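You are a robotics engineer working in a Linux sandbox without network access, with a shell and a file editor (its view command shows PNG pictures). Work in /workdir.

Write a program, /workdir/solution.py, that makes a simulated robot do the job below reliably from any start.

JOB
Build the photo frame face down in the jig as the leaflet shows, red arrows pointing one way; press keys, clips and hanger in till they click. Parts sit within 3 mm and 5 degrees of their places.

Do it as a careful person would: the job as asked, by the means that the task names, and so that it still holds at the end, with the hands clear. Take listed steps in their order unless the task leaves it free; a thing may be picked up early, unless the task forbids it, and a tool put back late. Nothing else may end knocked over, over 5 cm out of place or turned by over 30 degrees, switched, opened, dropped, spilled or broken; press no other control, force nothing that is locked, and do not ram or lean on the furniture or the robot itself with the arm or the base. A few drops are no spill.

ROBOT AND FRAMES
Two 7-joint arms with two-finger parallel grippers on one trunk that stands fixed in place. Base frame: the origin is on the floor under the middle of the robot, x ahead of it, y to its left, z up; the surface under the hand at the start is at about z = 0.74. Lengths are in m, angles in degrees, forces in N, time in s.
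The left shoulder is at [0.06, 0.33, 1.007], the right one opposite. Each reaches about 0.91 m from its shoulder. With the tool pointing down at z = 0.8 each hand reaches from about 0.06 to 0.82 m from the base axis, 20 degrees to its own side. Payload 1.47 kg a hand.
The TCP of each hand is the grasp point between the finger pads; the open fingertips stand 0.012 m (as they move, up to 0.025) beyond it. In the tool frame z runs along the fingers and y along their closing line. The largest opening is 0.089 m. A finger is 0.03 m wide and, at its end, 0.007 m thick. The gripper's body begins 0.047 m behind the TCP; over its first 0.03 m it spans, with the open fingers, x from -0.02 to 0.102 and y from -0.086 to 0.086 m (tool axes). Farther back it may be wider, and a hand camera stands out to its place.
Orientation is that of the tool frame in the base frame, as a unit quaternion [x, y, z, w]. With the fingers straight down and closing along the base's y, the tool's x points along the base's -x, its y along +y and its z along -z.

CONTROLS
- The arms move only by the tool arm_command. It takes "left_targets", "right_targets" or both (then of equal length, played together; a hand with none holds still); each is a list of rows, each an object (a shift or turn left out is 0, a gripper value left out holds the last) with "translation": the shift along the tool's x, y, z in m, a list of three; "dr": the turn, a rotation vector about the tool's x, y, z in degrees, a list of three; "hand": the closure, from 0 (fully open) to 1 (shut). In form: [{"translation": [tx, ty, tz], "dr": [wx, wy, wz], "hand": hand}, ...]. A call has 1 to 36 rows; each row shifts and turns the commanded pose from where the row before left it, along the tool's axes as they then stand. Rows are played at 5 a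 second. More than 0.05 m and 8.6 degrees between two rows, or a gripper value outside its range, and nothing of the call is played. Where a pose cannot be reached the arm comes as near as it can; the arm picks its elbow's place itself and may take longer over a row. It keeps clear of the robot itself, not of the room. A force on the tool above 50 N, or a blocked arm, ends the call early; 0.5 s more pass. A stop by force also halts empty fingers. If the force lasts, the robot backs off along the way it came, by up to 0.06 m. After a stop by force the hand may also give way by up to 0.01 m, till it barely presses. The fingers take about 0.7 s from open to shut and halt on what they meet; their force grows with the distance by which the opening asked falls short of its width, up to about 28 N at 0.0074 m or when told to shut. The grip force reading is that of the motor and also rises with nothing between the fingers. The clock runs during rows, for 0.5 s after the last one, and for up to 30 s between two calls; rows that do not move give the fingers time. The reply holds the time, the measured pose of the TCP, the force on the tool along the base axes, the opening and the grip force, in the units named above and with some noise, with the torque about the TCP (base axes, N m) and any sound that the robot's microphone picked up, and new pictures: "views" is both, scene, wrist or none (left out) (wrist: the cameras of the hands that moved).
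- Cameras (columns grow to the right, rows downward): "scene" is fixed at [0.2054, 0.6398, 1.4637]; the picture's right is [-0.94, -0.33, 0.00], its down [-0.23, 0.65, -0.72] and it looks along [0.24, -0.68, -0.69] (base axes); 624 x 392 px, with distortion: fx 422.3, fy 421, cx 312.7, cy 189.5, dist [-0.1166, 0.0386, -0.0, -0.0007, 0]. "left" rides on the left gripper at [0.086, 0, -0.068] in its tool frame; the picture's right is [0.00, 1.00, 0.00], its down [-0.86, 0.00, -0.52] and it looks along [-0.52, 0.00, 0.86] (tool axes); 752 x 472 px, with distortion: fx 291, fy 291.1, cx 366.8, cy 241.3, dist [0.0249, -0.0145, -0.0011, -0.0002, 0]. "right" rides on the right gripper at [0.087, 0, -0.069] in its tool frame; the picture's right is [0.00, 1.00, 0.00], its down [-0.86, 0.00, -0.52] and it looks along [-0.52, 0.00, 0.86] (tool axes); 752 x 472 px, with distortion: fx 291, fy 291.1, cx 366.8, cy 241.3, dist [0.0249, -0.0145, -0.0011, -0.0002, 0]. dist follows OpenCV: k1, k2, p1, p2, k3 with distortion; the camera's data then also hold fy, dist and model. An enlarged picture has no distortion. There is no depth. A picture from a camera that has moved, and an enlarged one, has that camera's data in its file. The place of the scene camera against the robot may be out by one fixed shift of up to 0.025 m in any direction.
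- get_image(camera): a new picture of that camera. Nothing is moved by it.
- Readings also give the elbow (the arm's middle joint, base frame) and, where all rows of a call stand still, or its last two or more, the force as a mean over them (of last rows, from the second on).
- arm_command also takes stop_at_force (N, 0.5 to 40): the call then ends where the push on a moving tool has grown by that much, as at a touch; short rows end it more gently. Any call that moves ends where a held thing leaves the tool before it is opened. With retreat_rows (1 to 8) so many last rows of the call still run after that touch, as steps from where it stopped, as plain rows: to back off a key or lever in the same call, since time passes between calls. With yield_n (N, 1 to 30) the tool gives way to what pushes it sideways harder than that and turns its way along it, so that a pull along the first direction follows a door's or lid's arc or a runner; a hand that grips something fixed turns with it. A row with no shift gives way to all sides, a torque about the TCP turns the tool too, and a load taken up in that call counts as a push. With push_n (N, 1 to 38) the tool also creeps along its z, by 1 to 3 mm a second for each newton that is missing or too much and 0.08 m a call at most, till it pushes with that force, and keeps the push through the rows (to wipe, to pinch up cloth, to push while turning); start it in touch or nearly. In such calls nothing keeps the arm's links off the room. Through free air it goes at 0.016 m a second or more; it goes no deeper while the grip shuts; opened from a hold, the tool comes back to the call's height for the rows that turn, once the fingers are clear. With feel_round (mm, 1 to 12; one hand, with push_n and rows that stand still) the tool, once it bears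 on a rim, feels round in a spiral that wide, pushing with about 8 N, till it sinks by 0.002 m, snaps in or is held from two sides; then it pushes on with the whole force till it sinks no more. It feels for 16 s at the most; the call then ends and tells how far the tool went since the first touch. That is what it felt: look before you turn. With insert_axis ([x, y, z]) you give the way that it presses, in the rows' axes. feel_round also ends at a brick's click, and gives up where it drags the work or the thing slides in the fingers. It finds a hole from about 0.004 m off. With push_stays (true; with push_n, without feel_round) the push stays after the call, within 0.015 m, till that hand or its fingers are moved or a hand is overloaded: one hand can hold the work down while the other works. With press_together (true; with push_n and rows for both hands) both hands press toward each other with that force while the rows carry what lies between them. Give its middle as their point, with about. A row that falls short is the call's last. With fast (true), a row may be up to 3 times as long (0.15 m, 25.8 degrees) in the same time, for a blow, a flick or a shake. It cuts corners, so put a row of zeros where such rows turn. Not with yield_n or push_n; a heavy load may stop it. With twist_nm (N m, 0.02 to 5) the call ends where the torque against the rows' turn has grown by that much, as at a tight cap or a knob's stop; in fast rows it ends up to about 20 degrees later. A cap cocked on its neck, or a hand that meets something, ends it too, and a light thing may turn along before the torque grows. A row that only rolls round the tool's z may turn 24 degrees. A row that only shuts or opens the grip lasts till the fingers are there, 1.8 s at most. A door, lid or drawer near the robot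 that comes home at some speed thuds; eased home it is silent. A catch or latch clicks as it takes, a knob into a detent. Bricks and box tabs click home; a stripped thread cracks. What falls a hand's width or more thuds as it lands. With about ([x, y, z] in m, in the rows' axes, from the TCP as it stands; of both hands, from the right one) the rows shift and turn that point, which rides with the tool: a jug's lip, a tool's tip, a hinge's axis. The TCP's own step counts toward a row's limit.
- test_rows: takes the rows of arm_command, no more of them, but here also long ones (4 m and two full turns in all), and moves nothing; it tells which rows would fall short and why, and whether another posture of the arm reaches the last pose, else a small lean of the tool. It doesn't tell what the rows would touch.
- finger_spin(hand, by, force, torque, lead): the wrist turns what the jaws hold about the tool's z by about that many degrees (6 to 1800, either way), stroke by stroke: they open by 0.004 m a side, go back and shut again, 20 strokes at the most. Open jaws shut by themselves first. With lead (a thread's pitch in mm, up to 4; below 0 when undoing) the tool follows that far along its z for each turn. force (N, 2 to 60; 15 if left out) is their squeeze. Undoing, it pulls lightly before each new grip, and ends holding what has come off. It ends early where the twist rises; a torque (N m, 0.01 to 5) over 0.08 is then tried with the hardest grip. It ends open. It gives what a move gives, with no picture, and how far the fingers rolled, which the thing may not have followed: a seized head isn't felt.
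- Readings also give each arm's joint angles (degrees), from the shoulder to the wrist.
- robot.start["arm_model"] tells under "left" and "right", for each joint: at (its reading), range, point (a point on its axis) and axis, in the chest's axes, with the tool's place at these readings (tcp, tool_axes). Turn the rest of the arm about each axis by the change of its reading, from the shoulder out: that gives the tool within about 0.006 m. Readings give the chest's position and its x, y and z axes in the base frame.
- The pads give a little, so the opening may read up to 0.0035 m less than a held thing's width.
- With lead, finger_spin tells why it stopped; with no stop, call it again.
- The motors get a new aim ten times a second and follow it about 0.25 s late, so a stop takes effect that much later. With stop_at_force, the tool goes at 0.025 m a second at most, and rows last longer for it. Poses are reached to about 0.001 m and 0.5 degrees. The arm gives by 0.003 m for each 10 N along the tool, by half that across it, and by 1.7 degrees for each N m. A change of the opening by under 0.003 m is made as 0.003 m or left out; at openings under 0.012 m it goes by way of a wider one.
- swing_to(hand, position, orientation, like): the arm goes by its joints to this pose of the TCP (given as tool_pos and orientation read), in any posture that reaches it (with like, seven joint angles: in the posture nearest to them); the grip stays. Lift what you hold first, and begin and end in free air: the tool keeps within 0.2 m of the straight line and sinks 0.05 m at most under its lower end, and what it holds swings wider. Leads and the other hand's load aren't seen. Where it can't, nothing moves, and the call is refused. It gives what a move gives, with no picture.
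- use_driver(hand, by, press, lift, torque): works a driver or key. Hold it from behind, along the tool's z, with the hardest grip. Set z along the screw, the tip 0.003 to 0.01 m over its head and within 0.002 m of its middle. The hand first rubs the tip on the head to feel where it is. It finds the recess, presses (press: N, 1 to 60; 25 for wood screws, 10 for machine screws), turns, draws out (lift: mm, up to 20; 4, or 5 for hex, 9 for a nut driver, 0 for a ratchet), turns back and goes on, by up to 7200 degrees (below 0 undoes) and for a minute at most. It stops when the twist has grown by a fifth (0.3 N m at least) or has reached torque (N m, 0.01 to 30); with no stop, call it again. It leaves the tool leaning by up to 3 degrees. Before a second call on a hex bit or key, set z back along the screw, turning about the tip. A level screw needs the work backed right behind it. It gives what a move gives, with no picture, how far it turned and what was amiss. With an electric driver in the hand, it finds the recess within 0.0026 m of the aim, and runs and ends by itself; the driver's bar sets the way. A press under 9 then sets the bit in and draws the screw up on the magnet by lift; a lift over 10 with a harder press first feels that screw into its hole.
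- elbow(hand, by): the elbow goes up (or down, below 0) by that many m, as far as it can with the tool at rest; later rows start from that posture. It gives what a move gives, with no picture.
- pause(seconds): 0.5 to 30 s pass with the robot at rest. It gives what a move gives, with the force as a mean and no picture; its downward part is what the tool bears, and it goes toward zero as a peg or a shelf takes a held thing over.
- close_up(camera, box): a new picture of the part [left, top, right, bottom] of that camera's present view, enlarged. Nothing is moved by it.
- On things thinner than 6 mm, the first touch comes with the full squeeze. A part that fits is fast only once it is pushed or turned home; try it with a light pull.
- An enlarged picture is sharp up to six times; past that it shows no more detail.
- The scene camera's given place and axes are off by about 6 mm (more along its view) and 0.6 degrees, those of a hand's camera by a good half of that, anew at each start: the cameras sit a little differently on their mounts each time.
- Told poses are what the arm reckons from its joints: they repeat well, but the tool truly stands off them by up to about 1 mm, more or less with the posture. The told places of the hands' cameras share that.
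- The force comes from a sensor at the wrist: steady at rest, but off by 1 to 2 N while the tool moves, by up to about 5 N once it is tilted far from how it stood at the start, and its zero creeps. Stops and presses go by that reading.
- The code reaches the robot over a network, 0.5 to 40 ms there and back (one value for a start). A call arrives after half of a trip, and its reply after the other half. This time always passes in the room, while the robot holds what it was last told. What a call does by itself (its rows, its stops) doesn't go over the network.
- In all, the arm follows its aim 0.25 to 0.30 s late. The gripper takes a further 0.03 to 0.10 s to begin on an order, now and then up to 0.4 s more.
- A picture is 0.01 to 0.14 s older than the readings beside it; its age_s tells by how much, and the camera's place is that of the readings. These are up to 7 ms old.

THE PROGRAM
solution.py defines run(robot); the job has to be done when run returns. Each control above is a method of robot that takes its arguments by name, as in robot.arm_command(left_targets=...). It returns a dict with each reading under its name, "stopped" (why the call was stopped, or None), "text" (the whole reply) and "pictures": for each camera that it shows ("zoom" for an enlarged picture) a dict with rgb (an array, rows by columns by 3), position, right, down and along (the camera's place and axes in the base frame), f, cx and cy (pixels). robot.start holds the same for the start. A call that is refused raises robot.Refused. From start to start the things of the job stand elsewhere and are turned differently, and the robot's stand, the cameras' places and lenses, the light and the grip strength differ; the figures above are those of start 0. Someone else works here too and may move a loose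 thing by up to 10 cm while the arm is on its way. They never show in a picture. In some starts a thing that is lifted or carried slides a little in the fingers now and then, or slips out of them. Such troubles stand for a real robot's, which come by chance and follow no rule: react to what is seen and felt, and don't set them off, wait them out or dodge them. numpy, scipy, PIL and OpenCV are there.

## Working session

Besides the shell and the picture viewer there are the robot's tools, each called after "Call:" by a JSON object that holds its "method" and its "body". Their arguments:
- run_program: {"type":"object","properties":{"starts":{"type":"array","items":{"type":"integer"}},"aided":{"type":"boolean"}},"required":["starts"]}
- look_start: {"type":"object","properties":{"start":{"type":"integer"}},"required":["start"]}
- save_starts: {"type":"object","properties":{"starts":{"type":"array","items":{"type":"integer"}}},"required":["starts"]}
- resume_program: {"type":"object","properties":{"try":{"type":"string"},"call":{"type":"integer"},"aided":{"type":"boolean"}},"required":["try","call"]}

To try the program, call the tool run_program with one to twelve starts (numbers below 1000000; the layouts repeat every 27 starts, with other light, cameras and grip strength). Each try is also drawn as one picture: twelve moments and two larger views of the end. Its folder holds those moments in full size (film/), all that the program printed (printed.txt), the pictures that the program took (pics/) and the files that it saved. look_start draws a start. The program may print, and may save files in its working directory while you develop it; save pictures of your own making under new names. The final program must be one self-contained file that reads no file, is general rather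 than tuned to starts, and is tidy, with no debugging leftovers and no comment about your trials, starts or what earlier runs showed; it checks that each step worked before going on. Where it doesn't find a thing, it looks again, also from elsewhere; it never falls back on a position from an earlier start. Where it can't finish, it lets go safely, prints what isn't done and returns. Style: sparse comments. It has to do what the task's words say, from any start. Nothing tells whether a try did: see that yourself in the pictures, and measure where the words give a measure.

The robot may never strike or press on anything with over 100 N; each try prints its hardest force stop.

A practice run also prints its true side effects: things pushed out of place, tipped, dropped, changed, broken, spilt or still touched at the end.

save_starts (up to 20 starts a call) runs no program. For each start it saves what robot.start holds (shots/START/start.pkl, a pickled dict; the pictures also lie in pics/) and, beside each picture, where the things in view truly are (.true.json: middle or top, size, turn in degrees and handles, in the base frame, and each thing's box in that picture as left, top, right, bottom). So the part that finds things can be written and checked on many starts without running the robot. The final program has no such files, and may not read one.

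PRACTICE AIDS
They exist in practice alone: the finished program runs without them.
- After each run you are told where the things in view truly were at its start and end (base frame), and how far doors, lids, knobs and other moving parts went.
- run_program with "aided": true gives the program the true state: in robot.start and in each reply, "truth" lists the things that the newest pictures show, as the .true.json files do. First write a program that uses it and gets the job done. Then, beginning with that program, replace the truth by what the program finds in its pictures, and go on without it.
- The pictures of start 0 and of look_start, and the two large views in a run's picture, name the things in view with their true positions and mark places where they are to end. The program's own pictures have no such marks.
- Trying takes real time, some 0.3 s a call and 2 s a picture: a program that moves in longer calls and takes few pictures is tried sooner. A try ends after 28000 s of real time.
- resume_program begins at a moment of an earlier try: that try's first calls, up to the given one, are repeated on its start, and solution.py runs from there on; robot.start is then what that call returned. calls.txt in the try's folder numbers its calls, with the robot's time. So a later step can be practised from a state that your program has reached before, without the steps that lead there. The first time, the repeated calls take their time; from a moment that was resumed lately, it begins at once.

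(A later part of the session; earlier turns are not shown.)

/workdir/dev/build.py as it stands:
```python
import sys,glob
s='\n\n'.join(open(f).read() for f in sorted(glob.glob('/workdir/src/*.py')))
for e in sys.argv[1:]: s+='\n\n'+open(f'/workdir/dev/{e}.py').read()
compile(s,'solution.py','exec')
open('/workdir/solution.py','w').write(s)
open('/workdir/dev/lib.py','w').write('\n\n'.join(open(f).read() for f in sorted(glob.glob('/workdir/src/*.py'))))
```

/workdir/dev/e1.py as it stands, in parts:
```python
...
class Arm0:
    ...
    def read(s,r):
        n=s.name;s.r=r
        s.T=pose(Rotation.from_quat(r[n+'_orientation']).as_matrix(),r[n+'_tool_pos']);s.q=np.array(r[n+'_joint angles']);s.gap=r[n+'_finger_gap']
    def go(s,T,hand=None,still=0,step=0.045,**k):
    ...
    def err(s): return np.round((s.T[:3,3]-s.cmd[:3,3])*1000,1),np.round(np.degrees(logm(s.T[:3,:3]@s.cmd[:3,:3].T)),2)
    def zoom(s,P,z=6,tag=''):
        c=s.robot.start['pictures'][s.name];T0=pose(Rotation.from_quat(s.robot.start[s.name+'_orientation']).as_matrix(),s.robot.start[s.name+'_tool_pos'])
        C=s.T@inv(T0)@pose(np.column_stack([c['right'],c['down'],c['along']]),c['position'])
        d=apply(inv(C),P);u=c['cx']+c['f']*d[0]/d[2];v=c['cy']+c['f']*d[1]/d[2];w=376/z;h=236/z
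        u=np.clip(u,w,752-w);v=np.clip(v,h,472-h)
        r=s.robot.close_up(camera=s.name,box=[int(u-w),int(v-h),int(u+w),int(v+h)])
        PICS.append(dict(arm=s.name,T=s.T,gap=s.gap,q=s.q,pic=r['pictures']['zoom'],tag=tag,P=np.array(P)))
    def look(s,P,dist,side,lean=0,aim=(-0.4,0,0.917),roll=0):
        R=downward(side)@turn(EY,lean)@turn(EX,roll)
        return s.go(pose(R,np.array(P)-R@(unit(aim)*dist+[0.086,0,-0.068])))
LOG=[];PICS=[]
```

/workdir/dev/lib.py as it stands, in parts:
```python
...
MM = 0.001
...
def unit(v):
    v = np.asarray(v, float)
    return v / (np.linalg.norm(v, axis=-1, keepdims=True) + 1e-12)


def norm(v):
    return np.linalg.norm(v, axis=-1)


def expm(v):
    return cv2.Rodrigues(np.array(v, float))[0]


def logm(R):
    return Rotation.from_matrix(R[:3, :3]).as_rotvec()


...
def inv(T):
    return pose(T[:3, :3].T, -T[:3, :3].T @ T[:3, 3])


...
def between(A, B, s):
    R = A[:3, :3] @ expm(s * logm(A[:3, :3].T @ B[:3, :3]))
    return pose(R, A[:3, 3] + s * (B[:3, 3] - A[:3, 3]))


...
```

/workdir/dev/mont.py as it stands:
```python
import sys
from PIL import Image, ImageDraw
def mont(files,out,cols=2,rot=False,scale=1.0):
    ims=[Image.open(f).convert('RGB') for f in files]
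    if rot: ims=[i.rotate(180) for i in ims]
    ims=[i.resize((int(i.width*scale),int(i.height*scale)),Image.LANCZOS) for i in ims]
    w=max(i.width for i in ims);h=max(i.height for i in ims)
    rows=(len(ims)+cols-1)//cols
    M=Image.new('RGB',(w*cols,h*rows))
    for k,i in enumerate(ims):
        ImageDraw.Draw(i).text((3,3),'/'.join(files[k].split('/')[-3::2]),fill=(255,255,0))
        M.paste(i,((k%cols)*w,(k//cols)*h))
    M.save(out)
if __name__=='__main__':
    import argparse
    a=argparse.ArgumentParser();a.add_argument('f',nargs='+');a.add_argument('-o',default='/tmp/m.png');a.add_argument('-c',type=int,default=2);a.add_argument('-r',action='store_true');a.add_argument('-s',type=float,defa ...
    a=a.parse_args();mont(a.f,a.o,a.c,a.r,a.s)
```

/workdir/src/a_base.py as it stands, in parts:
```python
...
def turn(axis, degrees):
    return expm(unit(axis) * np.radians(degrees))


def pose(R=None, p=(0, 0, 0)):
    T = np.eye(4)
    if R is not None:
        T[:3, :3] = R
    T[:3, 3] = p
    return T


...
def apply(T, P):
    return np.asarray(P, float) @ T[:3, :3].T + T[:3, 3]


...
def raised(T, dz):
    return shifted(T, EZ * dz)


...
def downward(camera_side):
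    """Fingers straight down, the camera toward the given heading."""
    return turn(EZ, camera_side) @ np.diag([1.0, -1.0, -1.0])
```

Call:
{"method": "run_program", "body": {"starts": [27], "aided": true}}

```text
start 27: the program ran to its end; ended at 80 s after 94 calls; force stops 0; side effects: none; picture: runs/007_start27/film.png
truly, at the start (base frame, m): short frame rail middle [0.555, 0.155, 0.759], turned 0.0 degrees; long frame rail middle [0.555, 0.083, 0.759], turned 0.0 degrees; short frame rail middle [0.555, 0.227, 0.759], turned 0.0 degrees; long frame rail middle [0.555, 0.299, 0.759], turned 0.0 degrees; small glass pane middle [0.63, -0.297, 0.775], turned 0.0 degrees; mounted photo middle [0.5, -0.297, 0.775], turned 0.0 degrees; photo back middle [0.57, -0.452, 0.776], turned -90.0 degrees; bow tie key middle [0.511, 0.342, 0.755], turned -149.0 degrees; back clip middle [0.334, 0.028, 0.745], turned 136.0 degrees; bow tie key middle [0.377, 0.052, 0.755], turned 134.0 degrees; back clip middle [0.334, -0.396, 0.745], turned -170.0 degrees; bow tie key middle [0.379, 0.261, 0.755], turned -180.0 degrees; back clip middle [0.426, -0.48, 0.754], turned 168.0 degrees; bow tie key middle [0.407, 0.323, 0.755], turned -90.0 degrees; back clip middle [0.485, -0.458, 0.754], turned -148.0 degrees; toothed brass hanger middle [0.663, -0.413, 0.754], turned 42.0 degrees
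truly, at the end (base frame, m): short frame rail middle [0.555, 0.155, 0.759], turned 0.0 degrees; long frame rail middle [0.555, 0.083, 0.759], turned 0.0 degrees; short frame rail middle [0.555, 0.227, 0.759], turned 0.0 degrees; long frame rail middle [0.555, 0.299, 0.759], turned 0.0 degrees; small glass pane middle [0.63, -0.297, 0.775], turned 0.0 degrees; mounted photo middle [0.5, -0.297, 0.775], turned 0.0 degrees; photo back middle [0.57, -0.452, 0.776], turned -90.0 degrees; bow tie key middle [0.511, 0.342, 0.755], turned -149.0 degrees; back clip middle [0.334, 0.028, 0.745], turned 136.0 degrees; bow tie key middle [0.377, 0.052, 0.755], turned 134.0 degrees; back clip middle [0.334, -0.396, 0.745], turned -170.0 degrees; bow tie key middle [0.379, 0.261, 0.755], turned -180.0 degrees; back clip middle [0.426, -0.48, 0.754], turned 168.0 degrees; bow tie key middle [0.407, 0.323, 0.755], turned -90.0 degrees; back clip middle [0.485, -0.458, 0.754], turned -148.0 degrees; toothed brass hanger middle [0.663, -0.413, 0.754], turned 42.0 degrees
(array([0.7, 0.2, 0.1]), array([0.  , 0.11, 0.  ]))
zero (array([0.2, 0.3, 0.1]), array([0.  , 0.  , 0.11])) (array([0.3, 0.3, 0.1]), array([0.  , 0.  , 0.11]))
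[[ 0.  -0.3  0.2 -0.1 -0.4 -0.1  0.2  0.5 -0.1  0.2  0.5  0.6  0.7 -0.2
   0.3]
 [ 0.3  0.3 -0.3 -0.2 -0.2 -0.2 -0.2 -0.2  0.3  0.3  0.3 -0.5 -0.2 -0.9
  -0.1]
 [ 0.1  0.1  0.1  0.1  0.1  0.1  0.1  0.1  0.2  0.1  0.1  0.5  0.   1.
   0. ]]
[[ 0.2  0.  -0.1 -0.1 -0.1 -0.1 -0.1 -0.1  0.2  0.3  0.3  0.6  0.1 -0.4
   0.3]
 [-0.7  0.2 -0.2 -0.5 -0.8 -0.5 -0.2  0.1 -0.9 -0.5 -0.2 -0.2 -0.  -0.7
   0.3]
 [ 0.  -0.3 -0.4 -0.4 -0.4 -0.4 -0.4 -0.4 -0.1 -0.1 -0.1 -0.3 -0.4  0.1
  -0.2]]
[[ 0.2  0.2  0.2 -0.1 -0.1 -0.1 -0.1  0.1  0.2  0.2  0.2  0.   0.1 -0.2
   0.4]
 [-0.4 -0.3 -0.3 -0.3 -0.3 -0.3 -0.3 -0.2 -0.3 -0.3 -0.3 -0.  -0.3 -0.2
  -0.6]
 [ 0.5  0.1 -0.2  0.9  0.5  0.8  1.1  0.4  0.8  1.1  0.   0.2  0.2  0.1
   1.1]]
(array([-27.8,  12.3,  11. ]), array([0., 0., 0.])) [  33.    70.2    4.2   24.7   -3.9   85.2 -145.2]
(array([-27. ,  12.5,  11.6]), array([-0.06,  0.1 , -0.1 ])) [ 35.8  57.2  -5.9  48.4   5.2  74.6 -88.8]
(array([-27.7,  12.2,  10.9]), array([-0.2 ,  0.11,  0.1 ])) [ 41.8  52.2 -14.5  58.4  12.3  70.7 -31.2]
(array([ 0.5, -0.4,  0.3]), array([-0.11,  0.23,  0.11])) [  41.4   52.5  -33.8   65.9   28.1   69.5 -171.6]
(array([-0.2, -0.1,  0.4]), array([-0.09, -0.13, -0.19])) [  18.7   47.7    5.8   67.    -4.9   65.4 -175.1]
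(array([ 0.2, -0.6, -0. ]), array([-0.11, -0.  ,  0.11])) [  20.    47.4    2.6   67.4   -2.2   65.3 -157.4]
```

```bash
cd /workdir/runs/007_start27; Z=($(ls pics/*zoom.png)); echo ${#Z[@]}; python3 /workdir/dev/mont.py ${Z[0]} ${Z[1]} ${Z[4]} ${Z[5]} ${Z[6]} ${Z[9]} -r -c 3 -s 0.7 -o /tmp/b.png; python3 -c "
import pickle
L,P=pickle.load(open('d.pkl','rb'))
for p in P[:10]: print(p['gap'],{k:v for k,v in p['pic'].items() if k in('f','cx','cy')})
import numpy as np
for i in (0,1,2,3):
    s=pickle.load(open(f'/workdir/shots/{i}/start.pkl','rb'))
    for h in ('left','right'): print({k:v for k,v in s['pictures'][h].items() if k in('f','cx','cy','fy','dist')})
"
```

```text
24
0.0887 {'f': 1742.6, 'cx': 1088.1, 'cy': -331.7}
0.0887 {'f': 1742.6, 'cx': -336.3, 'cy': -331.7}
0.0445 {'f': 1742.6, 'cx': 705.5, 'cy': -201.4}
0.0445 {'f': 1756.8, 'cx': 46.9, 'cy': -202.2}
0.0173 {'f': 1742.6, 'cx': 377.7, 'cy': -183.6}
0.0068 {'f': 1742.6, 'cx': 377.7, 'cy': -183.6}
0.0 {'f': 1742.6, 'cx': 377.7, 'cy': -189.8}
0.0887 {'f': 1742.6, 'cx': 1088.1, 'cy': -331.7}
0.0887 {'f': 1742.6, 'cx': -336.3, 'cy': -331.7}
0.0887 {'f': 1753.2, 'cx': 485.6, 'cy': 285.7}
{'f': 291.0, 'cx': 366.8, 'cy': 241.3, 'fy': 291.1, 'dist': array([ 0.0249, -0.0145, -0.0011, -0.0002,  0.    ])}
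{'f': 291.0, 'cx': 366.8, 'cy': 241.3, 'fy': 291.1, 'dist': array([ 0.0249, -0.0145, -0.0011, -0.0002,  0.    ])}
{'f': 291.0, 'cx': 366.8, 'cy': 241.3, 'fy': 291.1, 'dist': array([ 0.0249, -0.0145, -0.0011, -0.0002,  0.    ])}
{'f': 291.0, 'cx': 366.8, 'cy': 241.3, 'fy': 291.1, 'dist': array([ 0.0249, -0.0145, -0.0011, -0.0002,  0.    ])}
{'f': 291.0, 'cx': 366.8, 'cy': 241.3, 'fy': 291.1, 'dist': array([ 0.0249, -0.0145, -0.0011, -0.0002,  0.    ])}
{'f': 291.0, 'cx': 366.8, 'cy': 241.3, 'fy': 291.1, 'dist': array([ 0.0249, -0.0145, -0.0011, -0.0002,  0.    ])}
{'f': 291.0, 'cx': 366.8, 'cy': 241.3, 'fy': 291.1, 'dist': array([ 0.0249, -0.0145, -0.0011, -0.0002,  0.    ])}
{'f': 291.0, 'cx': 366.8, 'cy': 241.3, 'fy': 291.1, 'dist': array([ 0.0249, -0.0145, -0.0011, -0.0002,  0.    ])}
```

View /tmp/b.png

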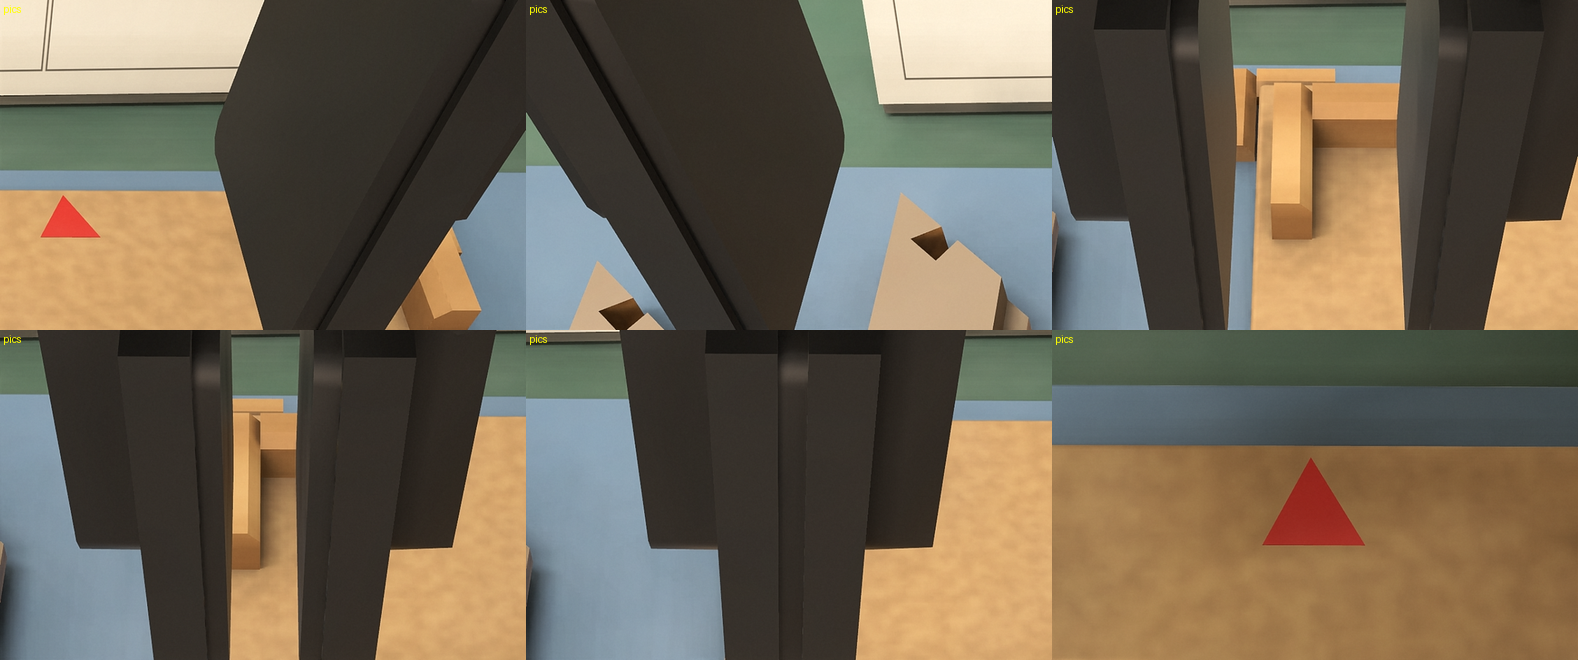

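```bash
cd /workdir; cat > dev/e3.py <<'E'
def run(robot):
    L=Arm0(robot,'left');R=Arm0(robot,'right')
    rng=np.random.default_rng(1)
    L.go(pose(downward(180),[0.35,0.4,1.05]))
    print(robot.test_rows(right_targets=[{'translation':[-0.2,0,0]},{'translation':[-0.3,0,0]}]))
    r=robot.elbow(hand='right',by=0.3);R.read(r);print(r['text'][-300:],R.q)
    T=pose(downward(0),[0.45,-0.25,0.95])
    r=robot.swing_to(hand='right',position=T[:3,3].tolist(),orientation=Rotation.from_matrix(T[:3,:3]).as_quat().tolist(),like=[10,0,0,110,0,60,0]);R.read(r);R.cmd=T
    print(r['text'][-300:],R.q,r['time'],R.err());LOG.append(('right',T,R.T,R.q))
    for i in range(30):
        T=pose(downward(rng.uniform(-75,75))@turn([rng.normal(),rng.normal(),0],rng.uniform(0,45)),[rng.uniform(.3,.55),rng.uniform(-.45,0),rng.uniform(.92,1.0)])
        R.go(T)
    pickle.dump((LOG,robot.start['arm_model']),open('d.pkl','wb'))
E
python3 dev/build.py e1 e3
```

```text
(no output)
```

Call:
{"method": "run_program", "body": {"starts": [13], "aided": true}}

```text
start 13: the program ran to its end; ended at 81 s after 34 calls; force stops 0; side effects: none; picture: runs/008_start13/film.png
truly, at the start (base frame, m): short frame rail middle [0.655, 0.255, 0.759], turned 0.0 degrees; long frame rail middle [0.655, 0.183, 0.759], turned 0.0 degrees; short frame rail middle [0.655, 0.327, 0.759], turned 0.0 degrees; long frame rail middle [0.655, 0.399, 0.759], turned 0.0 degrees; small glass pane middle [0.73, -0.197, 0.775], turned 0.0 degrees; mounted photo middle [0.6, -0.197, 0.775], turned 0.0 degrees; photo back middle [0.67, -0.352, 0.776], turned -90.0 degrees; bow tie key middle [0.495, 0.174, 0.755], turned -165.0 degrees; back clip middle [0.444, -0.108, 0.745],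 turned 151.0 degrees; bow tie key middle [0.457, 0.367, 0.746], turned 147.0 degrees; back clip middle [0.581, -0.351, 0.754], turned 122.0 degrees; bow tie key middle [0.467, 0.447, 0.755], turned -71.0 degrees; back clip middle [0.576, -0.3, 0.754], turned -83.0 degrees; bow tie key middle [0.595, 0.445, 0.755], turned 17.0 degrees; back clip middle [0.441, -0.304, 0.748], turned -123.0 degrees; toothed brass hanger middle [0.56, -0.403, 0.754], turned -22.0 degrees
truly, at the end (base frame, m): short frame rail middle [0.655, 0.255, 0.759], turned 0.0 degrees; long frame rail middle [0.655, 0.183, 0.759], turned 0.0 degrees; short frame rail middle [0.655, 0.327, 0.759], turned 0.0 degrees; long frame rail middle [0.655, 0.399, 0.759], turned 0.0 degrees; small glass pane middle [0.73, -0.197, 0.775], turned 0.0 degrees; mounted photo middle [0.6, -0.197, 0.775], turned 0.0 degrees; photo back middle [0.67, -0.352, 0.776], turned -90.0 degrees; bow tie key middle [0.495, 0.174, 0.755], turned -165.0 degrees; back clip middle [0.444, -0.108, 0.745], turned 151.0 degrees; bow tie key middle [0.457, 0.367, 0.746], turned 147.0 degrees; back clip middle [0.581, -0.351, 0.754], turned 122.0 degrees; bow tie key middle [0.467, 0.447, 0.755], turned -71.0 degrees; back clip middle [0.576, -0.3, 0.754], turned -83.0 degrees; bow tie key middle [0.595, 0.445, 0.755], turned 17.0 degrees; back clip middle [0.441, -0.304, 0.748], turned -123.0 degrees; toothed brass hanger middle [0.56, -0.403, 0.754], turned -22.0 degrees
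l glass pane', 'centre': [0.73, -0.197, 0.775], 'size': [0.102, 0.152, 0.002], 'yaw': 0.0, 'tilt': 0, 'foot_top_z': [0.774, 0.776]}, {'name': 'mounted photo', 'centre': [0.6, -0.197, 0.775], 'size': [0.102, 0.152, 0.002], 'yaw': 0.0, 'tilt': 0, 'foot_top_z': [0.774, 0.776]}, {'name': 'photo back', 'centre': [0.67, -0.352, 0.776], 'size': [0.102, 0.152, 0.004], 'yaw': -90.0, 'tilt': 0, 'foot_top_z': [0.774, 0.777]}, {'name': 'bow tie key', 'centre': [0.495, 0.174, 0.755], 'size': [0.018, 0.018, 0.012], 'yaw': -165.0, 'tilt': 0, 'foot_top_z': [0.749, 0.761]}, {'name': 'back clip', 'centre': [0.444, -0.108, 0.745], 'size': [0.011, 0.026, 0.017], 'yaw': 151.0, 'tilt': 106, 'foot_top_z': [0.736, 0.754]}, {'name': 'bow tie key', 'centre': [0.457, 0.367, 0.746], 'size': [0.018, 0.018, 0.012], 'yaw': 147.0, 'tilt': 0, 'foot_top_z': [0.74, 0.752]}, {'name': 'back clip', 'centre': [0.581, -0.351, 0.754], 'size': [0.011, 0.026, 0.017], 'yaw': 122.0, 'tilt': 106, 'foot_top_z': [0.745, 0.763]}, {'name': 'bow tie key', 'centre': [0.467, 0.447, 0.755], 'size': [0.018, 0.018, 0.012], 'yaw': -71.0, 'tilt': 0, 'foot_top_z': [0.749, 0.761]}, {'name': 'back clip', 'centre': [0.576, -0.3, 0.754], 'size': [0.011, 0.026, 0.017], 'yaw': -83.0, 'tilt': 106, 'foot_top_z': [0.745, 0.763]}, {'name': 'bow tie key', 'centre': [0.595, 0.445, 0.755], 'size': [0.018, 0.018, 0.012], 'yaw': 17.0, 'tilt': 0, 'foot_top_z': [0.749, 0.761]}, {'name': 'back clip', 'centre': [0.441, -0.304, 0.748], 'size': [0.011, 0.026, 0.017], 'yaw': -123.0, 'tilt': 180, 'foot_top_z': [0.74, 0.757]}, {'name': 'toothed brass hanger', 'centre': [0.56, -0.403, 0.754], 'size': [0.046, 0.009, 0.01], 'yaw': -22.0, 'tilt': 0, 'foot_top_z': [0.749, 0.759]}], 'pictures': {}}
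7
right_grasp_force: 0.0
right_joint angles: [-20.8, 24.3, 39.7, 87.6, -15.8, 73.9, -159.2]
right_elbow: [0.2191, -0.354, 1.2581]
right hand out of reach, approached as far as the arm can: row 1
chest position: [0.0001, -0.0001, 1.0071]
chest axes: [[1.0, 0.0, 0.0], [0.0, 1.0, 0.0], [0.0, 0.0, 1.0]] [ -20.8   24.3   39.7   87.6  -15.8   73.9 -159.2]
, -0.1]
right_wrist_torque: [0.03, -0.05, 0.0]
right_finger_gap: 0.0887
right_grasp_force: 0.0
right_joint angles: [9.8, -12.5, 1.7, 133.2, 0.5, 59.2, 11.3]
right_elbow: [0.0479, -0.331, 1.3039]
chest position: [0.0001, -0.0001, 1.0071]
chest axes: [[1.0, 0.0, 0.0], [0.0, 1.0, 0.0], [0.0, 0.0, 1.0]] [  9.8 -12.5   1.7 133.2   0.5  59.2  11.3] 7.7 (array([ 0. ,  0.3, -0.6]), array([ 0.11, -0.11, -0.23]))
```

```bash
cd /workdir; head -c 600 runs/008_start13/printed.txt; echo; cat > /tmp/t.py <<'E'
import sys,pickle;sys.path.insert(0,'/workdir/dev')
from lib import *
np.set_printoptions(precision=1,suppress=True,linewidth=200)
LOG,M=pickle.load(open('/workdir/runs/008_start13/d.pkl','rb'))
m=M['right'];ax=unit(m['axis']);pt=np.array(m['point'])+[0,0,1.0071];at=np.array(m['at'])
T0=pose(np.array(m['tool_axes']).T,np.array(m['tcp'])+[0,0,1.0071])
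def fk(q):
    R=np.eye(3);p=np.zeros(3);A=[];P=[]
    for i in range(7):
        A.append(R@ax[i]);P.append(R@pt[i]+p)
        E=expm(ax[i]*np.radians(q[i]-at[i]));p=p+R@(pt[i]-E@pt[i]);R=R@E
    T=pose(R,p)@T0;A=np.array(A);P=np.array(P)
    return T,np.vstack([np.cross(A,T[:3,3]-P).T,A.T]),P
def track(q,A,B):
    for s in np.linspace(0,1,30)[1:]:
        G=between(A,B,s)
        for _ in range(3):
            T,J,P=fk(q);e=np.r_[G[:3,3]-T[:3,3],logm(G[:3,:3]@T[:3,:3].T)]
            q=q+np.degrees(J.T@np.linalg.solve(J@J.T+1e-4*np.eye(6),e))
    return q
L=[l for l in LOG if l[0]=='right']
for a,b in zip(L,L[1:]):
    q=track(a[3],a[1],b[1]);T,J,P=fk(b[3])
    print(b[3],q-b[3],(T[:3,3]-b[2][:3,3])*1000,round(norm(b[1][:3,3]-b[2][:3,3])*1000,1),P[3][2].round(3))
E
python3 /tmp/t.py
```

```text
{'stopped': None, 'text': 'right hand would fall short: row 1, 2 (row 1: the arm is stretched; short by 0.089 m and 0.0 degrees; no clear posture reaches the last pose from here)', 'right hand would fall short': 'row 1, 2 (row 1: the arm is stretched; short by 0.089 m and 0.0 degrees; no clear posture reaches the last pose from here)', 'truth': [{'name': 'short frame rail', 'centre': [0.655, 0.255, 0.759], 'size': [0.164, 0.036, 0.02], 'yaw': 0.0, 'tilt': 0, 'foot_top_z': [0.749, 0.769]}, {'name': 'long frame rail', 'centre': [0.655, 0.183, 0.759], 'size': [0.214, 0.036, 0.02], 'yaw': 0.0, 'ti
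[ 13.6 -41.6 -23.2 157.   32.3  55.2 -24.7] [ 0.3 -0.3 -0.2  0.2 -0.3 -0.4  0.3] [-0.   0.2  0.1] 0.4 1.258
[  5.4 -37.3  -9.4 157.2  27.2  36.4  -8.5] [ 0.1 -0.  -0.   0.  -0.  -0.1  0. ] [-0.2  0.2 -0.4] 0.7 1.272
[ -7.8 -44.6  -3.9 154.6  15.5  63.5  12.4] [ 0.   0.3 -0.1 -0.2  0.1  0.1  0.1] [0.4 0.3 0.2] 0.9 1.252
[ 23.9 -18.9   2.4 160.1  46.8  -6.   11.2] [ 1.4 -0.  -1.5  0.1 -0.3 -0.3 -0.1] [ 0.   0.4 -0.2] 0.4 1.301
[-51.4 -34.7  72.1 127.    9.4  52.8  66.8] [ 0.7  0.7 -0.3  0.2 -1.1 -0.4  0.9] [ 0.3  0.1 -0.1] 0.5 1.257
[-68.5 -20.9  92.4 113.2  25.4  68.9  83.1] [ 0.1 -0.3 -0.3  0.   0.4 -0.1 -0.4] [-0.5  0.3 -0.4] 0.3 1.28
[-106.1  -17.   100.7  108.7   -2.    81.7   29.4] [ 0.   0.  -0.2  0.2 -0.  -0.2  0. ] [ 0.2  0.4 -0.1] 1.6 1.284
[-101.9   25.4  103.8  117.2  -22.4  107.2  -15.5] [ 0.4  0.4 -0.3 -0.1 -0.1  0.   0.5] [-0.6  0.   0.1] 0.4 1.277
[-95.2  32.5 140.9 136.2 -20.5  83.9   3.1] [ 0.   0.3  0.   0.2 -0.1 -0.1  0.1] [-0.1  0.1  0.1] 0.4 1.276
[-123.3  -51.2  134.8   57.1   29.8  111.6  -31.3] [-0.9  0.2  1.4 -0.4 -0.6 -0.1  0.6] [-0.3  0.2 -0.1] 1.2 1.162
[-82.5  22.3 122.1 122.7  -6.7  93.8  49. ] [ 1.2  0.8 -0.9  0.  -0.5  0.1  0.9] [-0.2 -0.4 -0.1] 0.9 1.289
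[-82.9  39.9 104.1 113.8 -44.5  90.1 -15.7] [-0.2 -0.1 -0.1  0.1 -0.1 -0.3 -0.1] [0.  0.1 0.3] 1.4 1.24
[-111.5   34.   138.3  151.3  -16.7   42.7  106.3] [-0.   0.1 -0.2 -0.  -0.4  0.2 -0.1] [-0.3  0.1 -0.1] 1.9 1.272
[-89.4  28.8 123.3 133.  -12.6  80.2  60.3] [-0.7 -0.3  0.6  0.2  0.1 -0.  -0.3] [ 0.3 -0.1  0.1] 1.5 1.278
[-14.3  48.9  62.9  76.7 -17.4 109.   15.6] [-0.6  1.3  1.6 -0.4 -1.2  0.6  1. ] [0.6 0.3 0.4] 1.2 1.182
[-123.9   43.1  124.6  139.4  -38.9   83.1   16. ] [-1.4 -0.7  0.6  0.3  0.5 -0.8 -1. ] [0.1 0.7 0.2] 1.4 1.241
[-82.8  36.6 111.7 130.4 -18.2  67.2   1.9] [-0.3 -0.4  0.   0.1  0.4 -0.3 -0.5] [-0.1  0.4  0.3] 0.5 1.254
[-98.5  33.9 108.7 131.  -20.2  74.2  11.7] [ 0.3 -0.3 -0.2 -0.2  0.  -0.   0. ] [0.1 0.5 0.1] 1.4 1.26
[-79.   -1.5 113.1 115.9  16.6  58.8  70.7] [-2.8  0.1  2.6 -0.1  0.   0.1 -0.2] [ 0.1 -0.   0.2] 1.4 1.299
[-113.9  -31.3  130.2   97.6   -2.8   93.9  -29.4] [ 0.8 -0.6 -1.2  0.   0.7 -0.1 -0.5] [ 0.5 -0.1  0.4] 0.6 1.24
[-121.8   11.3  116.1  121.8   14.    66.2   -9.2] [-0.5 -0.2  0.5  0.1 -0.  -0.2 -0.1] [0.3 0.  0.1] 0.8 1.299
[-103.8   -1.1  136.9  121.1   13.6   72.1   23.4] [-5.4  0.1  5.2  0.1 -0.1 -0.1 -0.1] [-0.1  0.3 -0. ] 1.3 1.299
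[-116.3    6.3  130.4  116.6  -16.6   69.   -14.5] [ 3.4  0.7 -3.2  0.1 -0.6  0.   0.4] [ 0.3 -0.6 -0.1] 0.5 1.302
[-100.7    1.3  137.   124.3   15.5   57.5    8.9] [-3.9  0.3  3.7  0.3 -0.1 -0.5 -0. ] [-0.7 -0.1 -0.3] 1.8 1.301
[-112.4    7.9  134.2  123.5  -19.6   88.   -44.8] [ 4.8  0.6 -4.5 -0.  -0.8  0.2  0.9] [0.4 0.4 0.3] 1.0 1.302
[-113.8   -6.1  125.8  116.4   -1.7   71.1   84.9] [-0.  -0.   0.1 -0.1 -0.3 -0.1  0.2] [-0.1 -0.5  0.2] 1.1 1.295
[-111.8  -28.7  148.7   85.7    3.   113.3  -26.5] [-5.3  1.4  7.1  0.2 -2.1 -0.3  2.4] [-0.2  0.5 -0.3] 1.0 1.243
[-112.2   15.   141.7  132.   -14.6   94.2   -9.5] [-0.3 -0.2  0.2  0.   0.1 -0.1  0.1] [0.6 0.1 0. ] 0.9 1.301
[-113.3   -8.1  138.3  108.5   17.5   88.5   23.5] [-0.3  0.1  0.4 -0.1 -0.2 -0.1  0.2] [ 0.  -0.4 -0.1] 1.3 1.292
[-131.5   -9.8  127.5  114.6    8.7   72.8  -62.1] [-1.4  0.4  1.3  0.2 -0.2 -0.3 -0.1] [ 0.2 -0.4  0.1] 1.7 1.29
```

```bash
cd /workdir
cat > /tmp/t.py <<'E'
import sys,pickle;sys.path.insert(0,'/workdir/dev')
from lib import *
np.set_printoptions(precision=4,suppress=True,linewidth=200)
for h in ('left','right'):
    o=[]
    for i in range(27):
        s=pickle.load(open(f'/workdir/shots/{i}/start.pkl','rb'));c=s['pictures'][h]
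        X=inv(pose(Rotation.from_quat(s[h+'_orientation']).as_matrix(),s[h+'_tool_pos']))@pose(np.column_stack([c['right'],c['down'],c['along']]),c['position'])
        o.append(np.r_[X[:3,3]*1000,X[:3,0],X[:3,2],c['f'],c['cx']])
    print(np.mean(o,0),'\n',np.std(o,0))
E
python3 /tmp/t.py
```

```text
[ 86.6664  -0.0274 -69.4141   0.0002   1.       0.0002  -0.517   -0.0001   0.856  291.     366.8   ] 
 [0.427  0.3272 0.4245 0.0009 0.     0.0009 0.0009 0.0008 0.0005 0.     0.    ]
[ 86.7933  -0.025  -68.5876   0.0003   1.       0.0005  -0.517   -0.0003   0.856  291.     366.8   ] 
 [0.7307 0.2678 0.4627 0.001  0.     0.0009 0.001  0.0008 0.0006 0.     0.    ]
```

```bash
cd /workdir; cat > dev/e4.py <<'E'
def run(robot):
    L=Arm0(robot,'left');R=Arm0(robot,'right')
    J=np.array([t for t in robot.start['truth'] if t['name']=='mounted photo'][0]['centre'])+[.045,.215,-.026]
    def swing(A,T,like):
        r=robot.swing_to(hand=A.name,position=T[:3,3].tolist(),orientation=Rotation.from_matrix(T[:3,:3]).as_quat().tolist(),like=like);A.read(r);A.cmd=T
    swing(R,pose(downward(0),[0.35,-0.45,1.05]),[0,0,0,110,0,60,0])
    P=J+[0.124,0,0.010]
    for A,s in ((L,-1),(R,1)):
        swing(A,pose(downward(s*30),[J[0]+0.03,J[1],0.87]),[35,10,0,110,0,60,0])
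        for hand in (0,0.5,0.82,0.93,0):
            A.go(A.cmd,hand=hand,still=3)
            g=A.gap;tip=.012+np.sqrt(.055**2-(g/2-.009)**2)-.042039
            for sg in ((-1,1) if g>0.03 else (0,)): A.zoom(apply(A.T,[0.003,sg*(g/2+.003),tip-0.002]),5,'finger')
        for side,dist,lean,aim in ((30,.17,0,(0,0,1)),(-30,.14,0,(-.4,0,1)),(-90,.2,0,(-.4,.3,1)),(-30,.25,10,(-.6,-.4,1)),(30,.14,-15,(-.7,0,1)),(90,.14,0,(-.7,0,1)),(130,.22,-15,(0,.4,1)),(180,.14,0,(-.7,0,1)),(180,.16,25,(-.5,0,1)),(180,.25,10,(-.3,-.3,1))):
            e=A.look(P,dist,s*side,lean,aim);A.go(A.cmd,still=1);A.zoom(P,6,'arrow')
            if norm(e[0])>3 or A.r['stopped']: print(side,e,A.r['stopped'])
        A.go(raised(A.cmd,.08))
        swing(A,pose(downward(0),[0.35,-s*0.45,1.05]),[0,0,0,110,0,60,0])
    pickle.dump((J,PICS),open('d.pkl','wb'))
E
python3 dev/build.py e1 e4
```

```text
(no output)
```

Call:
{"method": "run_program", "body": {"starts": [15,42,20], "aided": true}}

```text
start 15: the program ran to its end; ended at 93 s after 93 calls; force stops 0; side effects: none; picture: runs/009_start15/film.png
truly, at the start (base frame, m): short frame rail middle [0.455, 0.205, 0.759], turned 0.0 degrees; long frame rail middle [0.436, 0.141, 0.759], turned 9.0 degrees; short frame rail middle [0.455, 0.277, 0.759], turned 0.0 degrees; long frame rail middle [0.374, 0.381, 0.759], turned -7.0 degrees; small glass pane middle [0.53, -0.247, 0.775], turned 0.0 degrees; mounted photo middle [0.4, -0.247, 0.775], turned 0.0 degrees; photo back middle [0.47, -0.402, 0.776], turned -90.0 degrees; bow tie key middle [0.343, 0.262, 0.755], turned 85.0 degrees; back clip middle [0.258, -0.059, 0.745], turned -140.0 degrees; bow tie key middle [0.254, 0.169, 0.745], turned 167.0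 degrees; back clip middle [0.484, -0.339, 0.754], turned 174.0 degrees; bow tie key middle [0.249, 0.103, 0.748], turned -102.0 degrees; back clip middle [0.464, -0.237, 0.754], turned 46.0 degrees; bow tie key middle [0.287, -0.006, 0.755], turned 175.0 degrees; back clip middle [0.424, -0.157, 0.754], turned -63.0 degrees; toothed brass hanger middle [0.339, -0.343, 0.754], turned 92.0 degrees
truly, at the end (base frame, m): short frame rail middle [0.455, 0.205, 0.759], turned 0.0 degrees; long frame rail middle [0.436, 0.141, 0.759], turned 9.0 degrees; short frame rail middle [0.455, 0.277, 0.759], turned 0.0 degrees; long frame rail middle [0.374, 0.381, 0.759], turned -7.0 degrees; small glass pane middle [0.53, -0.247, 0.775], turned 0.0 degrees; mounted photo middle [0.4, -0.247, 0.775], turned 0.0 degrees; photo back middle [0.47, -0.402, 0.776], turned -90.0 degrees; bow tie key middle [0.343, 0.262, 0.755], turned 85.0 degrees; back clip middle [0.258, -0.059, 0.745], turned -140.0 degrees; bow tie key middle [0.254, 0.169, 0.745], turned 167.0 degrees; back clip middle [0.484, -0.339, 0.754], turned 174.0 degrees; bow tie key middle [0.249, 0.103, 0.748], turned -102.0 degrees; back clip middle [0.464, -0.237, 0.754], turned 46.0 degrees; bow tie key middle [0.287, -0.006, 0.755], turned 175.0 degrees; back clip middle [0.424, -0.157, 0.754], turned -63.0 degrees; toothed brass hanger middle [0.339, -0.343, 0.754], turned 92.0 degrees
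180 (array([-10.7,   0.1,  -4.3]), array([-0.11, -6.58,  0.02])) None
180 (array([-21.5,  -0.1,  -4.5]), array([-0.24, -6.68, -0.09])) None
180 (array([-4.9, -1.7, -1.9]), array([-0.12, -1.51, -0.1 ])) None

start 42: the program ran to its end; ended at 93 s after 93 calls; force stops 0; side effects: none; picture: runs/009_start42/film.png
truly, at the start (base frame, m): short frame rail middle [0.455, 0.205, 0.759], turned 0.0 degrees; long frame rail middle [0.436, 0.141, 0.759], turned 9.0 degrees; short frame rail middle [0.455, 0.277, 0.759], turned 0.0 degrees; long frame rail middle [0.374, 0.381, 0.759], turned -7.0 degrees; small glass pane middle [0.53, -0.247, 0.775], turned 0.0 degrees; mounted photo middle [0.4, -0.247, 0.775], turned 0.0 degrees; photo back middle [0.47, -0.402, 0.776], turned -90.0 degrees; bow tie key middle [0.343, 0.262, 0.755], turned 85.0 degrees; back clip middle [0.258, -0.059, 0.745], turned -140.0 degrees; bow tie key middle [0.254, 0.169, 0.745], turned 167.0 degrees; back clip middle [0.484, -0.338, 0.754], turned 174.0 degrees; bow tie key middle [0.249, 0.103, 0.748], turned -102.0 degrees; back clip middle [0.464, -0.237, 0.754], turned 46.0 degrees; bow tie key middle [0.287, -0.006, 0.755], turned 175.0 degrees; back clip middle [0.425, -0.157, 0.754], turned -63.0 degrees; toothed brass hanger middle [0.339, -0.343, 0.754], turned 93.0 degrees
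truly, at the end (base frame, m): short frame rail middle [0.455, 0.205, 0.759], turned 0.0 degrees; long frame rail middle [0.436, 0.141, 0.759], turned 9.0 degrees; short frame rail middle [0.455, 0.277, 0.759], turned 0.0 degrees; long frame rail middle [0.374, 0.381, 0.759], turned -7.0 degrees; small glass pane middle [0.53, -0.247, 0.775], turned 0.0 degrees; mounted photo middle [0.4, -0.247, 0.775], turned 0.0 degrees; photo back middle [0.47, -0.402, 0.776], turned -90.0 degrees; bow tie key middle [0.343, 0.262, 0.755], turned 85.0 degrees; back clip middle [0.258, -0.059, 0.745], turned -140.0 degrees; bow tie key middle [0.254, 0.169, 0.745], turned 167.0 degrees; back clip middle [0.484, -0.338, 0.754], turned 174.0 degrees; bow tie key middle [0.249, 0.103, 0.748], turned -102.0 degrees; back clip middle [0.464, -0.237, 0.754], turned 46.0 degrees; bow tie key middle [0.287, -0.006, 0.755], turned 175.0 degrees; back clip middle [0.425, -0.157, 0.754], turned -63.0 degrees; toothed brass hanger middle [0.339, -0.343, 0.754], turned 93.0 degrees
180 (array([-11. ,   0.1,  -4.6]), array([ 0.11, -6.7 , -0.02])) None
180 (array([-22. ,  -0.4,  -5.2]), array([ 0.12, -6.45,  0.1 ])) None
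180 (array([-5.2, -1.2, -1.2]), array([-0.25, -1.62, -0.21])) None

start 20: the program ran to its end; ended at 93 s after 93 calls; force stops 0; side effects: none; picture: runs/009_start20/film.png
truly, at the start (base frame, m): short frame rail middle [0.405, 0.205, 0.759], turned 0.0 degrees; long frame rail middle [0.405, 0.133, 0.759], turned 0.0 degrees; short frame rail middle [0.405, 0.277, 0.759], turned 0.0 degrees; long frame rail middle [0.475, 0.364, 0.759], turned -164.0 degrees; small glass pane middle [0.48, -0.247, 0.775], turned 0.0 degrees; mounted photo middle [0.35, -0.247, 0.775], turned 0.0 degrees; photo back middle [0.42, -0.402, 0.776], turned -90.0 degrees; bow tie key middle [0.32, 0.346, 0.755], turned -63.0 degrees; back clip middle [0.341, -0.472, 0.748], turned -92.0 degrees; back clip middle [0.204, -0.068, 0.745], turned -58.0 degrees; bow tie key middle [0.296, 0.275, 0.755], turned -120.0 degrees; back clip middle [0.179, -0.433, 0.745], turned 69.0 degrees; bow tie key middle [0.444, 0.092, 0.755], turned -178.0 degrees; back clip middle [0.291, -0.399, 0.754], turned -143.0 degrees; toothed brass hanger middle [0.255, -0.412, 0.761], turned -90.0 degrees; joining jig middle [0.395, -0.032, 0.76], turned -90.0 degrees
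truly, at the end (base frame, m): short frame rail middle [0.405, 0.205, 0.759], turned 0.0 degrees; long frame rail middle [0.405, 0.133, 0.759], turned 0.0 degrees; short frame rail middle [0.405, 0.277, 0.759], turned 0.0 degrees; long frame rail middle [0.475, 0.364, 0.759], turned -164.0 degrees; small glass pane middle [0.48, -0.247, 0.775], turned 0.0 degrees; mounted photo middle [0.35, -0.247, 0.775], turned 0.0 degrees; photo back middle [0.42, -0.402, 0.776], turned -90.0 degrees; bow tie key middle [0.32, 0.346, 0.755], turned -63.0 degrees; back clip middle [0.341, -0.472, 0.748], turned -92.0 degrees; back clip middle [0.204, -0.068, 0.745], turned -58.0 degrees; bow tie key middle [0.296, 0.275, 0.755], turned -120.0 degrees; back clip middle [0.179, -0.433, 0.745], turned 69.0 degrees; bow tie key middle [0.444, 0.092, 0.755], turned -178.0 degrees; back clip middle [0.291, -0.399, 0.754], turned -143.0 degrees; toothed brass hanger middle [0.255, -0.412, 0.761], turned -90.0 degrees; keepsake button middle [0.233, 0.488, 0.75], turned -90.0 degrees
```

```bash
cd /workdir; cat > dev/cal1.py <<'E'
import sys,pickle;sys.path.insert(0,'/workdir/dev')
from lib import *
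np.set_printoptions(precision=2,suppress=True,linewidth=200)
def camT(c):
    U,_,V=np.linalg.svd(np.column_stack([c['right'],c['down'],c['along']]));return pose(U@V,c['position'])
def tri(rgb):
    a=rgb.astype('f4');r=(a[...,0]-a[...,1])/(a[...,0]+a[...,1]+10)
    r=cv2.GaussianBlur(r,(0,0),.8)
    th=(np.percentile(r,99.7)+np.median(r[150:320,280:470]))/2
    th=max(th,0.33)
    cs=cv2.findContours((r>th).astype('u1'),cv2.RETR_EXTERNAL,cv2.CHAIN_APPROX_NONE)[0]
    c=max(cs,key=cv2.contourArea);t=cv2.minEnclosingTriangle(c.astype('f4'))[1][:,0]
    g=a[...,1];L=[]
    for i in range(3):
        p,q=t[i],t[(i+1)%3];n=unit([q[1]-p[1],p[0]-q[0]]);S=p+np.linspace(.15,.85,30)[:,None]*(q-p);s=np.arange(-5,5.01,.25)
        P=S[:,None]+s[None,:,None]*n;v=ndimage.map_coordinates(g,[P[...,1],P[...,0]],order=1)
        v=(v-v[:,:4].mean())/(v[:,-4:].mean()-v[:,:4].mean());E=S+((.5-v.mean(1))*10.25)[:,None]*n
        l=cv2.fitLine(E.astype('f4'),cv2.DIST_L2,0,.01,.01)[:,0];L.append(np.cross([l[2],l[3],1.],[l[0],l[1],0.]))
    o=np.array([np.cross(L[i],L[(i+1)%3]) for i in range(3)]);return o[:,:2]/o[:,2:]
def se3(x): return pose(expm(np.radians(x[3:6])),x[:3]*MM)
def pr(c,C,P):
    d=apply(inv(C),P);return d[:,:2]/d[:,2:]*c['f']+[c['cx'],c['cy']]
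RES={}
for run in ('009_start15','009_start42','009_start20'):
    J,PICS=pickle.load(open(f'/workdir/runs/{run}/d.pkl','rb'))
    for h in ('left','right'):
        V=[p for p in PICS if p['arm']==h and p['tag']=='arrow']
        P0=J+[.124,0,.01]+np.array([[.008,0,0],[-.004,.006,0],[-.004,-.006,0]])
        obs=[]
        for p in V:
            t=tri(p['pic']['rgb']);u=pr(p['pic'],camT(p['pic']),P0)
            obs.append(min((t[list(k)] for k in itertools.permutations(range(3))),key=lambda t:norm(t-t.mean(0)-u+u.mean(0)).sum()))
        def res(x):
            P=P0+np.c_[x[6:12].reshape(3,2),[x[12]]*3]*MM
            return np.concatenate([((pr(p['pic'],camT(p['pic'])@se3(x),P)-o)/p['pic']['f']*norm(P[0]-p['pic']['position'])*1000).ravel() for p,o in zip(V,obs)])
        s=least_squares(res,np.zeros(13));x=s.x;RES[run,h]=se3(x)
        if __name__=='__main__':
            print(run,h,x[:6],'rms',s.fun.std().round(3),((P0+np.c_[x[6:12].reshape(3,2),[x[12]]*3]*MM-J)*1000).ravel())
            print(s.fun.reshape(-1,3,2).mean(1).T)
            X=np.array([(inv(p['T'])@camT(p['pic']))[:3,3]*1000 for p in V]);print('  mount',X.mean(0),X.std(0))
E
python3 dev/cal1.py
```

```text
009_start15 left [-2.74 -1.96  1.01  0.19  0.24 -0.14] rms 0.127 [129.04   0.26   8.84 112.93   8.27   8.84 112.86  -7.79   8.84]
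[[ 0.06  0.07 -0.03  0.07 -0.1  -0.1  -0.01  0.13 -0.12  0.01]
 [-0.02 -0.06 -0.12  0.15  0.17 -0.1   0.05 -0.02  0.1  -0.13]]
  mount [ 86.63  -0.04 -69.53] [0.26 0.25 0.19]
009_start15 right [ 0.1   0.54  8.47  0.48 -0.02 -0.27] rms 1.226 [130.26  -0.17  11.34 115.22   7.23  11.34 114.52  -7.76  11.34]
[[-1.77 -0.09  0.13 -0.35  0.59  0.58  1.18  0.01  0.05 -0.34]
 [ 0.95 -0.56 -0.34 -0.71  0.66  0.45  0.44 -1.72  0.21  0.45]]
  mount [ 86.65   0.09 -68.84] [0.2  0.21 0.09]
009_start42 left [ 0.55  2.29 -1.45 -0.24 -0.19 -0.12] rms 0.084 [129.39  -0.13   9.68 113.22   7.88   9.68 113.21  -8.12   9.68]
[[-0.08 -0.01  0.1  -0.02  0.16  0.03  0.02 -0.18  0.04 -0.03]
 [ 0.05 -0.01 -0.02 -0.02 -0.09  0.11  0.03 -0.05 -0.   -0.02]]
  mount [ 86.74   0.11 -69.61] [0.27 0.24 0.12]
009_start42 right [-0.09  0.28 -4.5  -0.07  0.37  0.04] rms 0.143 [129.49   0.69   7.96 113.15   8.73   7.96 113.13  -7.24   7.96]
[[-0.18 -0.15  0.15  0.21  0.17 -0.01  0.03  0.04  0.05 -0.27]
 [-0.08 -0.03  0.21 -0.1   0.04 -0.14  0.09 -0.14  0.14 -0.01]]
  mount [ 86.74   0.01 -68.64] [0.29 0.33 0.11]
009_start20 left [-1.24  0.61 -3.87  0.08  0.07 -0.16] rms 0.135 [128.69  -0.48   9.57 112.49   7.59   9.57 112.48  -8.53   9.57]
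[[ 0.05  0.07 -0.06 -0.06 -0.05 -0.    0.06  0.    0.   -0.02]
 [ 0.04  0.05 -0.02 -0.18  0.12 -0.1  -0.06 -0.05 -0.06  0.26]]
  mount [ 86.68  -0.01 -69.57] [0.28 0.45 0.19]
009_start20 right [-2.36  1.7  -3.79  0.28  0.39 -0.21] rms 0.162 [129.24   0.5    8.77 112.75   8.43   8.77 112.72  -7.39   8.77]
[[ 0.02 -0.07  0.01 -0.02  0.03  0.01  0.07 -0.03  0.02 -0.06]
 [ 0.02  0.13 -0.04 -0.07  0.04 -0.01 -0.   -0.19 -0.03  0.14]]
  mount [ 86.76  -0.01 -68.55] [0.36 0.21 0.17]
```

```bash
cd /workdir; cat > /tmp/t.py <<'E'
import sys;sys.path.insert(0,'/workdir/dev')
from cal1 import *
def tip(g): return .012+np.sqrt(.055**2-(g/2-.009)**2)-.042039
E=np.array([[[-11,0,0],[11,0,0]],[[-15,0,-20],[-15,0,-4]],[[16,6,-10],[16,6,-2]],[[15,3,0],[15,5.5,0]]])*MM
J,PICS=pickle.load(open('/workdir/runs/009_start42/d.pkl','rb'))
V=[p for p in PICS if p['arm']=='left' and p['tag']=='finger'];ims=[]
for p in [V[0],V[3],V[4],V[5]]:
    im=((p['pic']['rgb']/255.)**.6*255).astype('u1');C=camT(p['pic'])@RES['009_start42','left']
    for s in (-1,1):
        for e in E:
            u=pr(p['pic'],C,apply(p['T'],(e+[0,p['gap']/2,tip(p['gap'])])*[1,s,1])).round().astype(int)
            cv2.line(im,tuple(u[0]),tuple(u[1]),(255,0,0),1)
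    ims.append(im)
cv2.imwrite('/tmp/m.png',np.vstack([np.hstack(ims[:2]),np.hstack(ims[2:])])[::-1,::-1,::-1])
E
python3 /tmp/t.py
```

```text
(no output)
```

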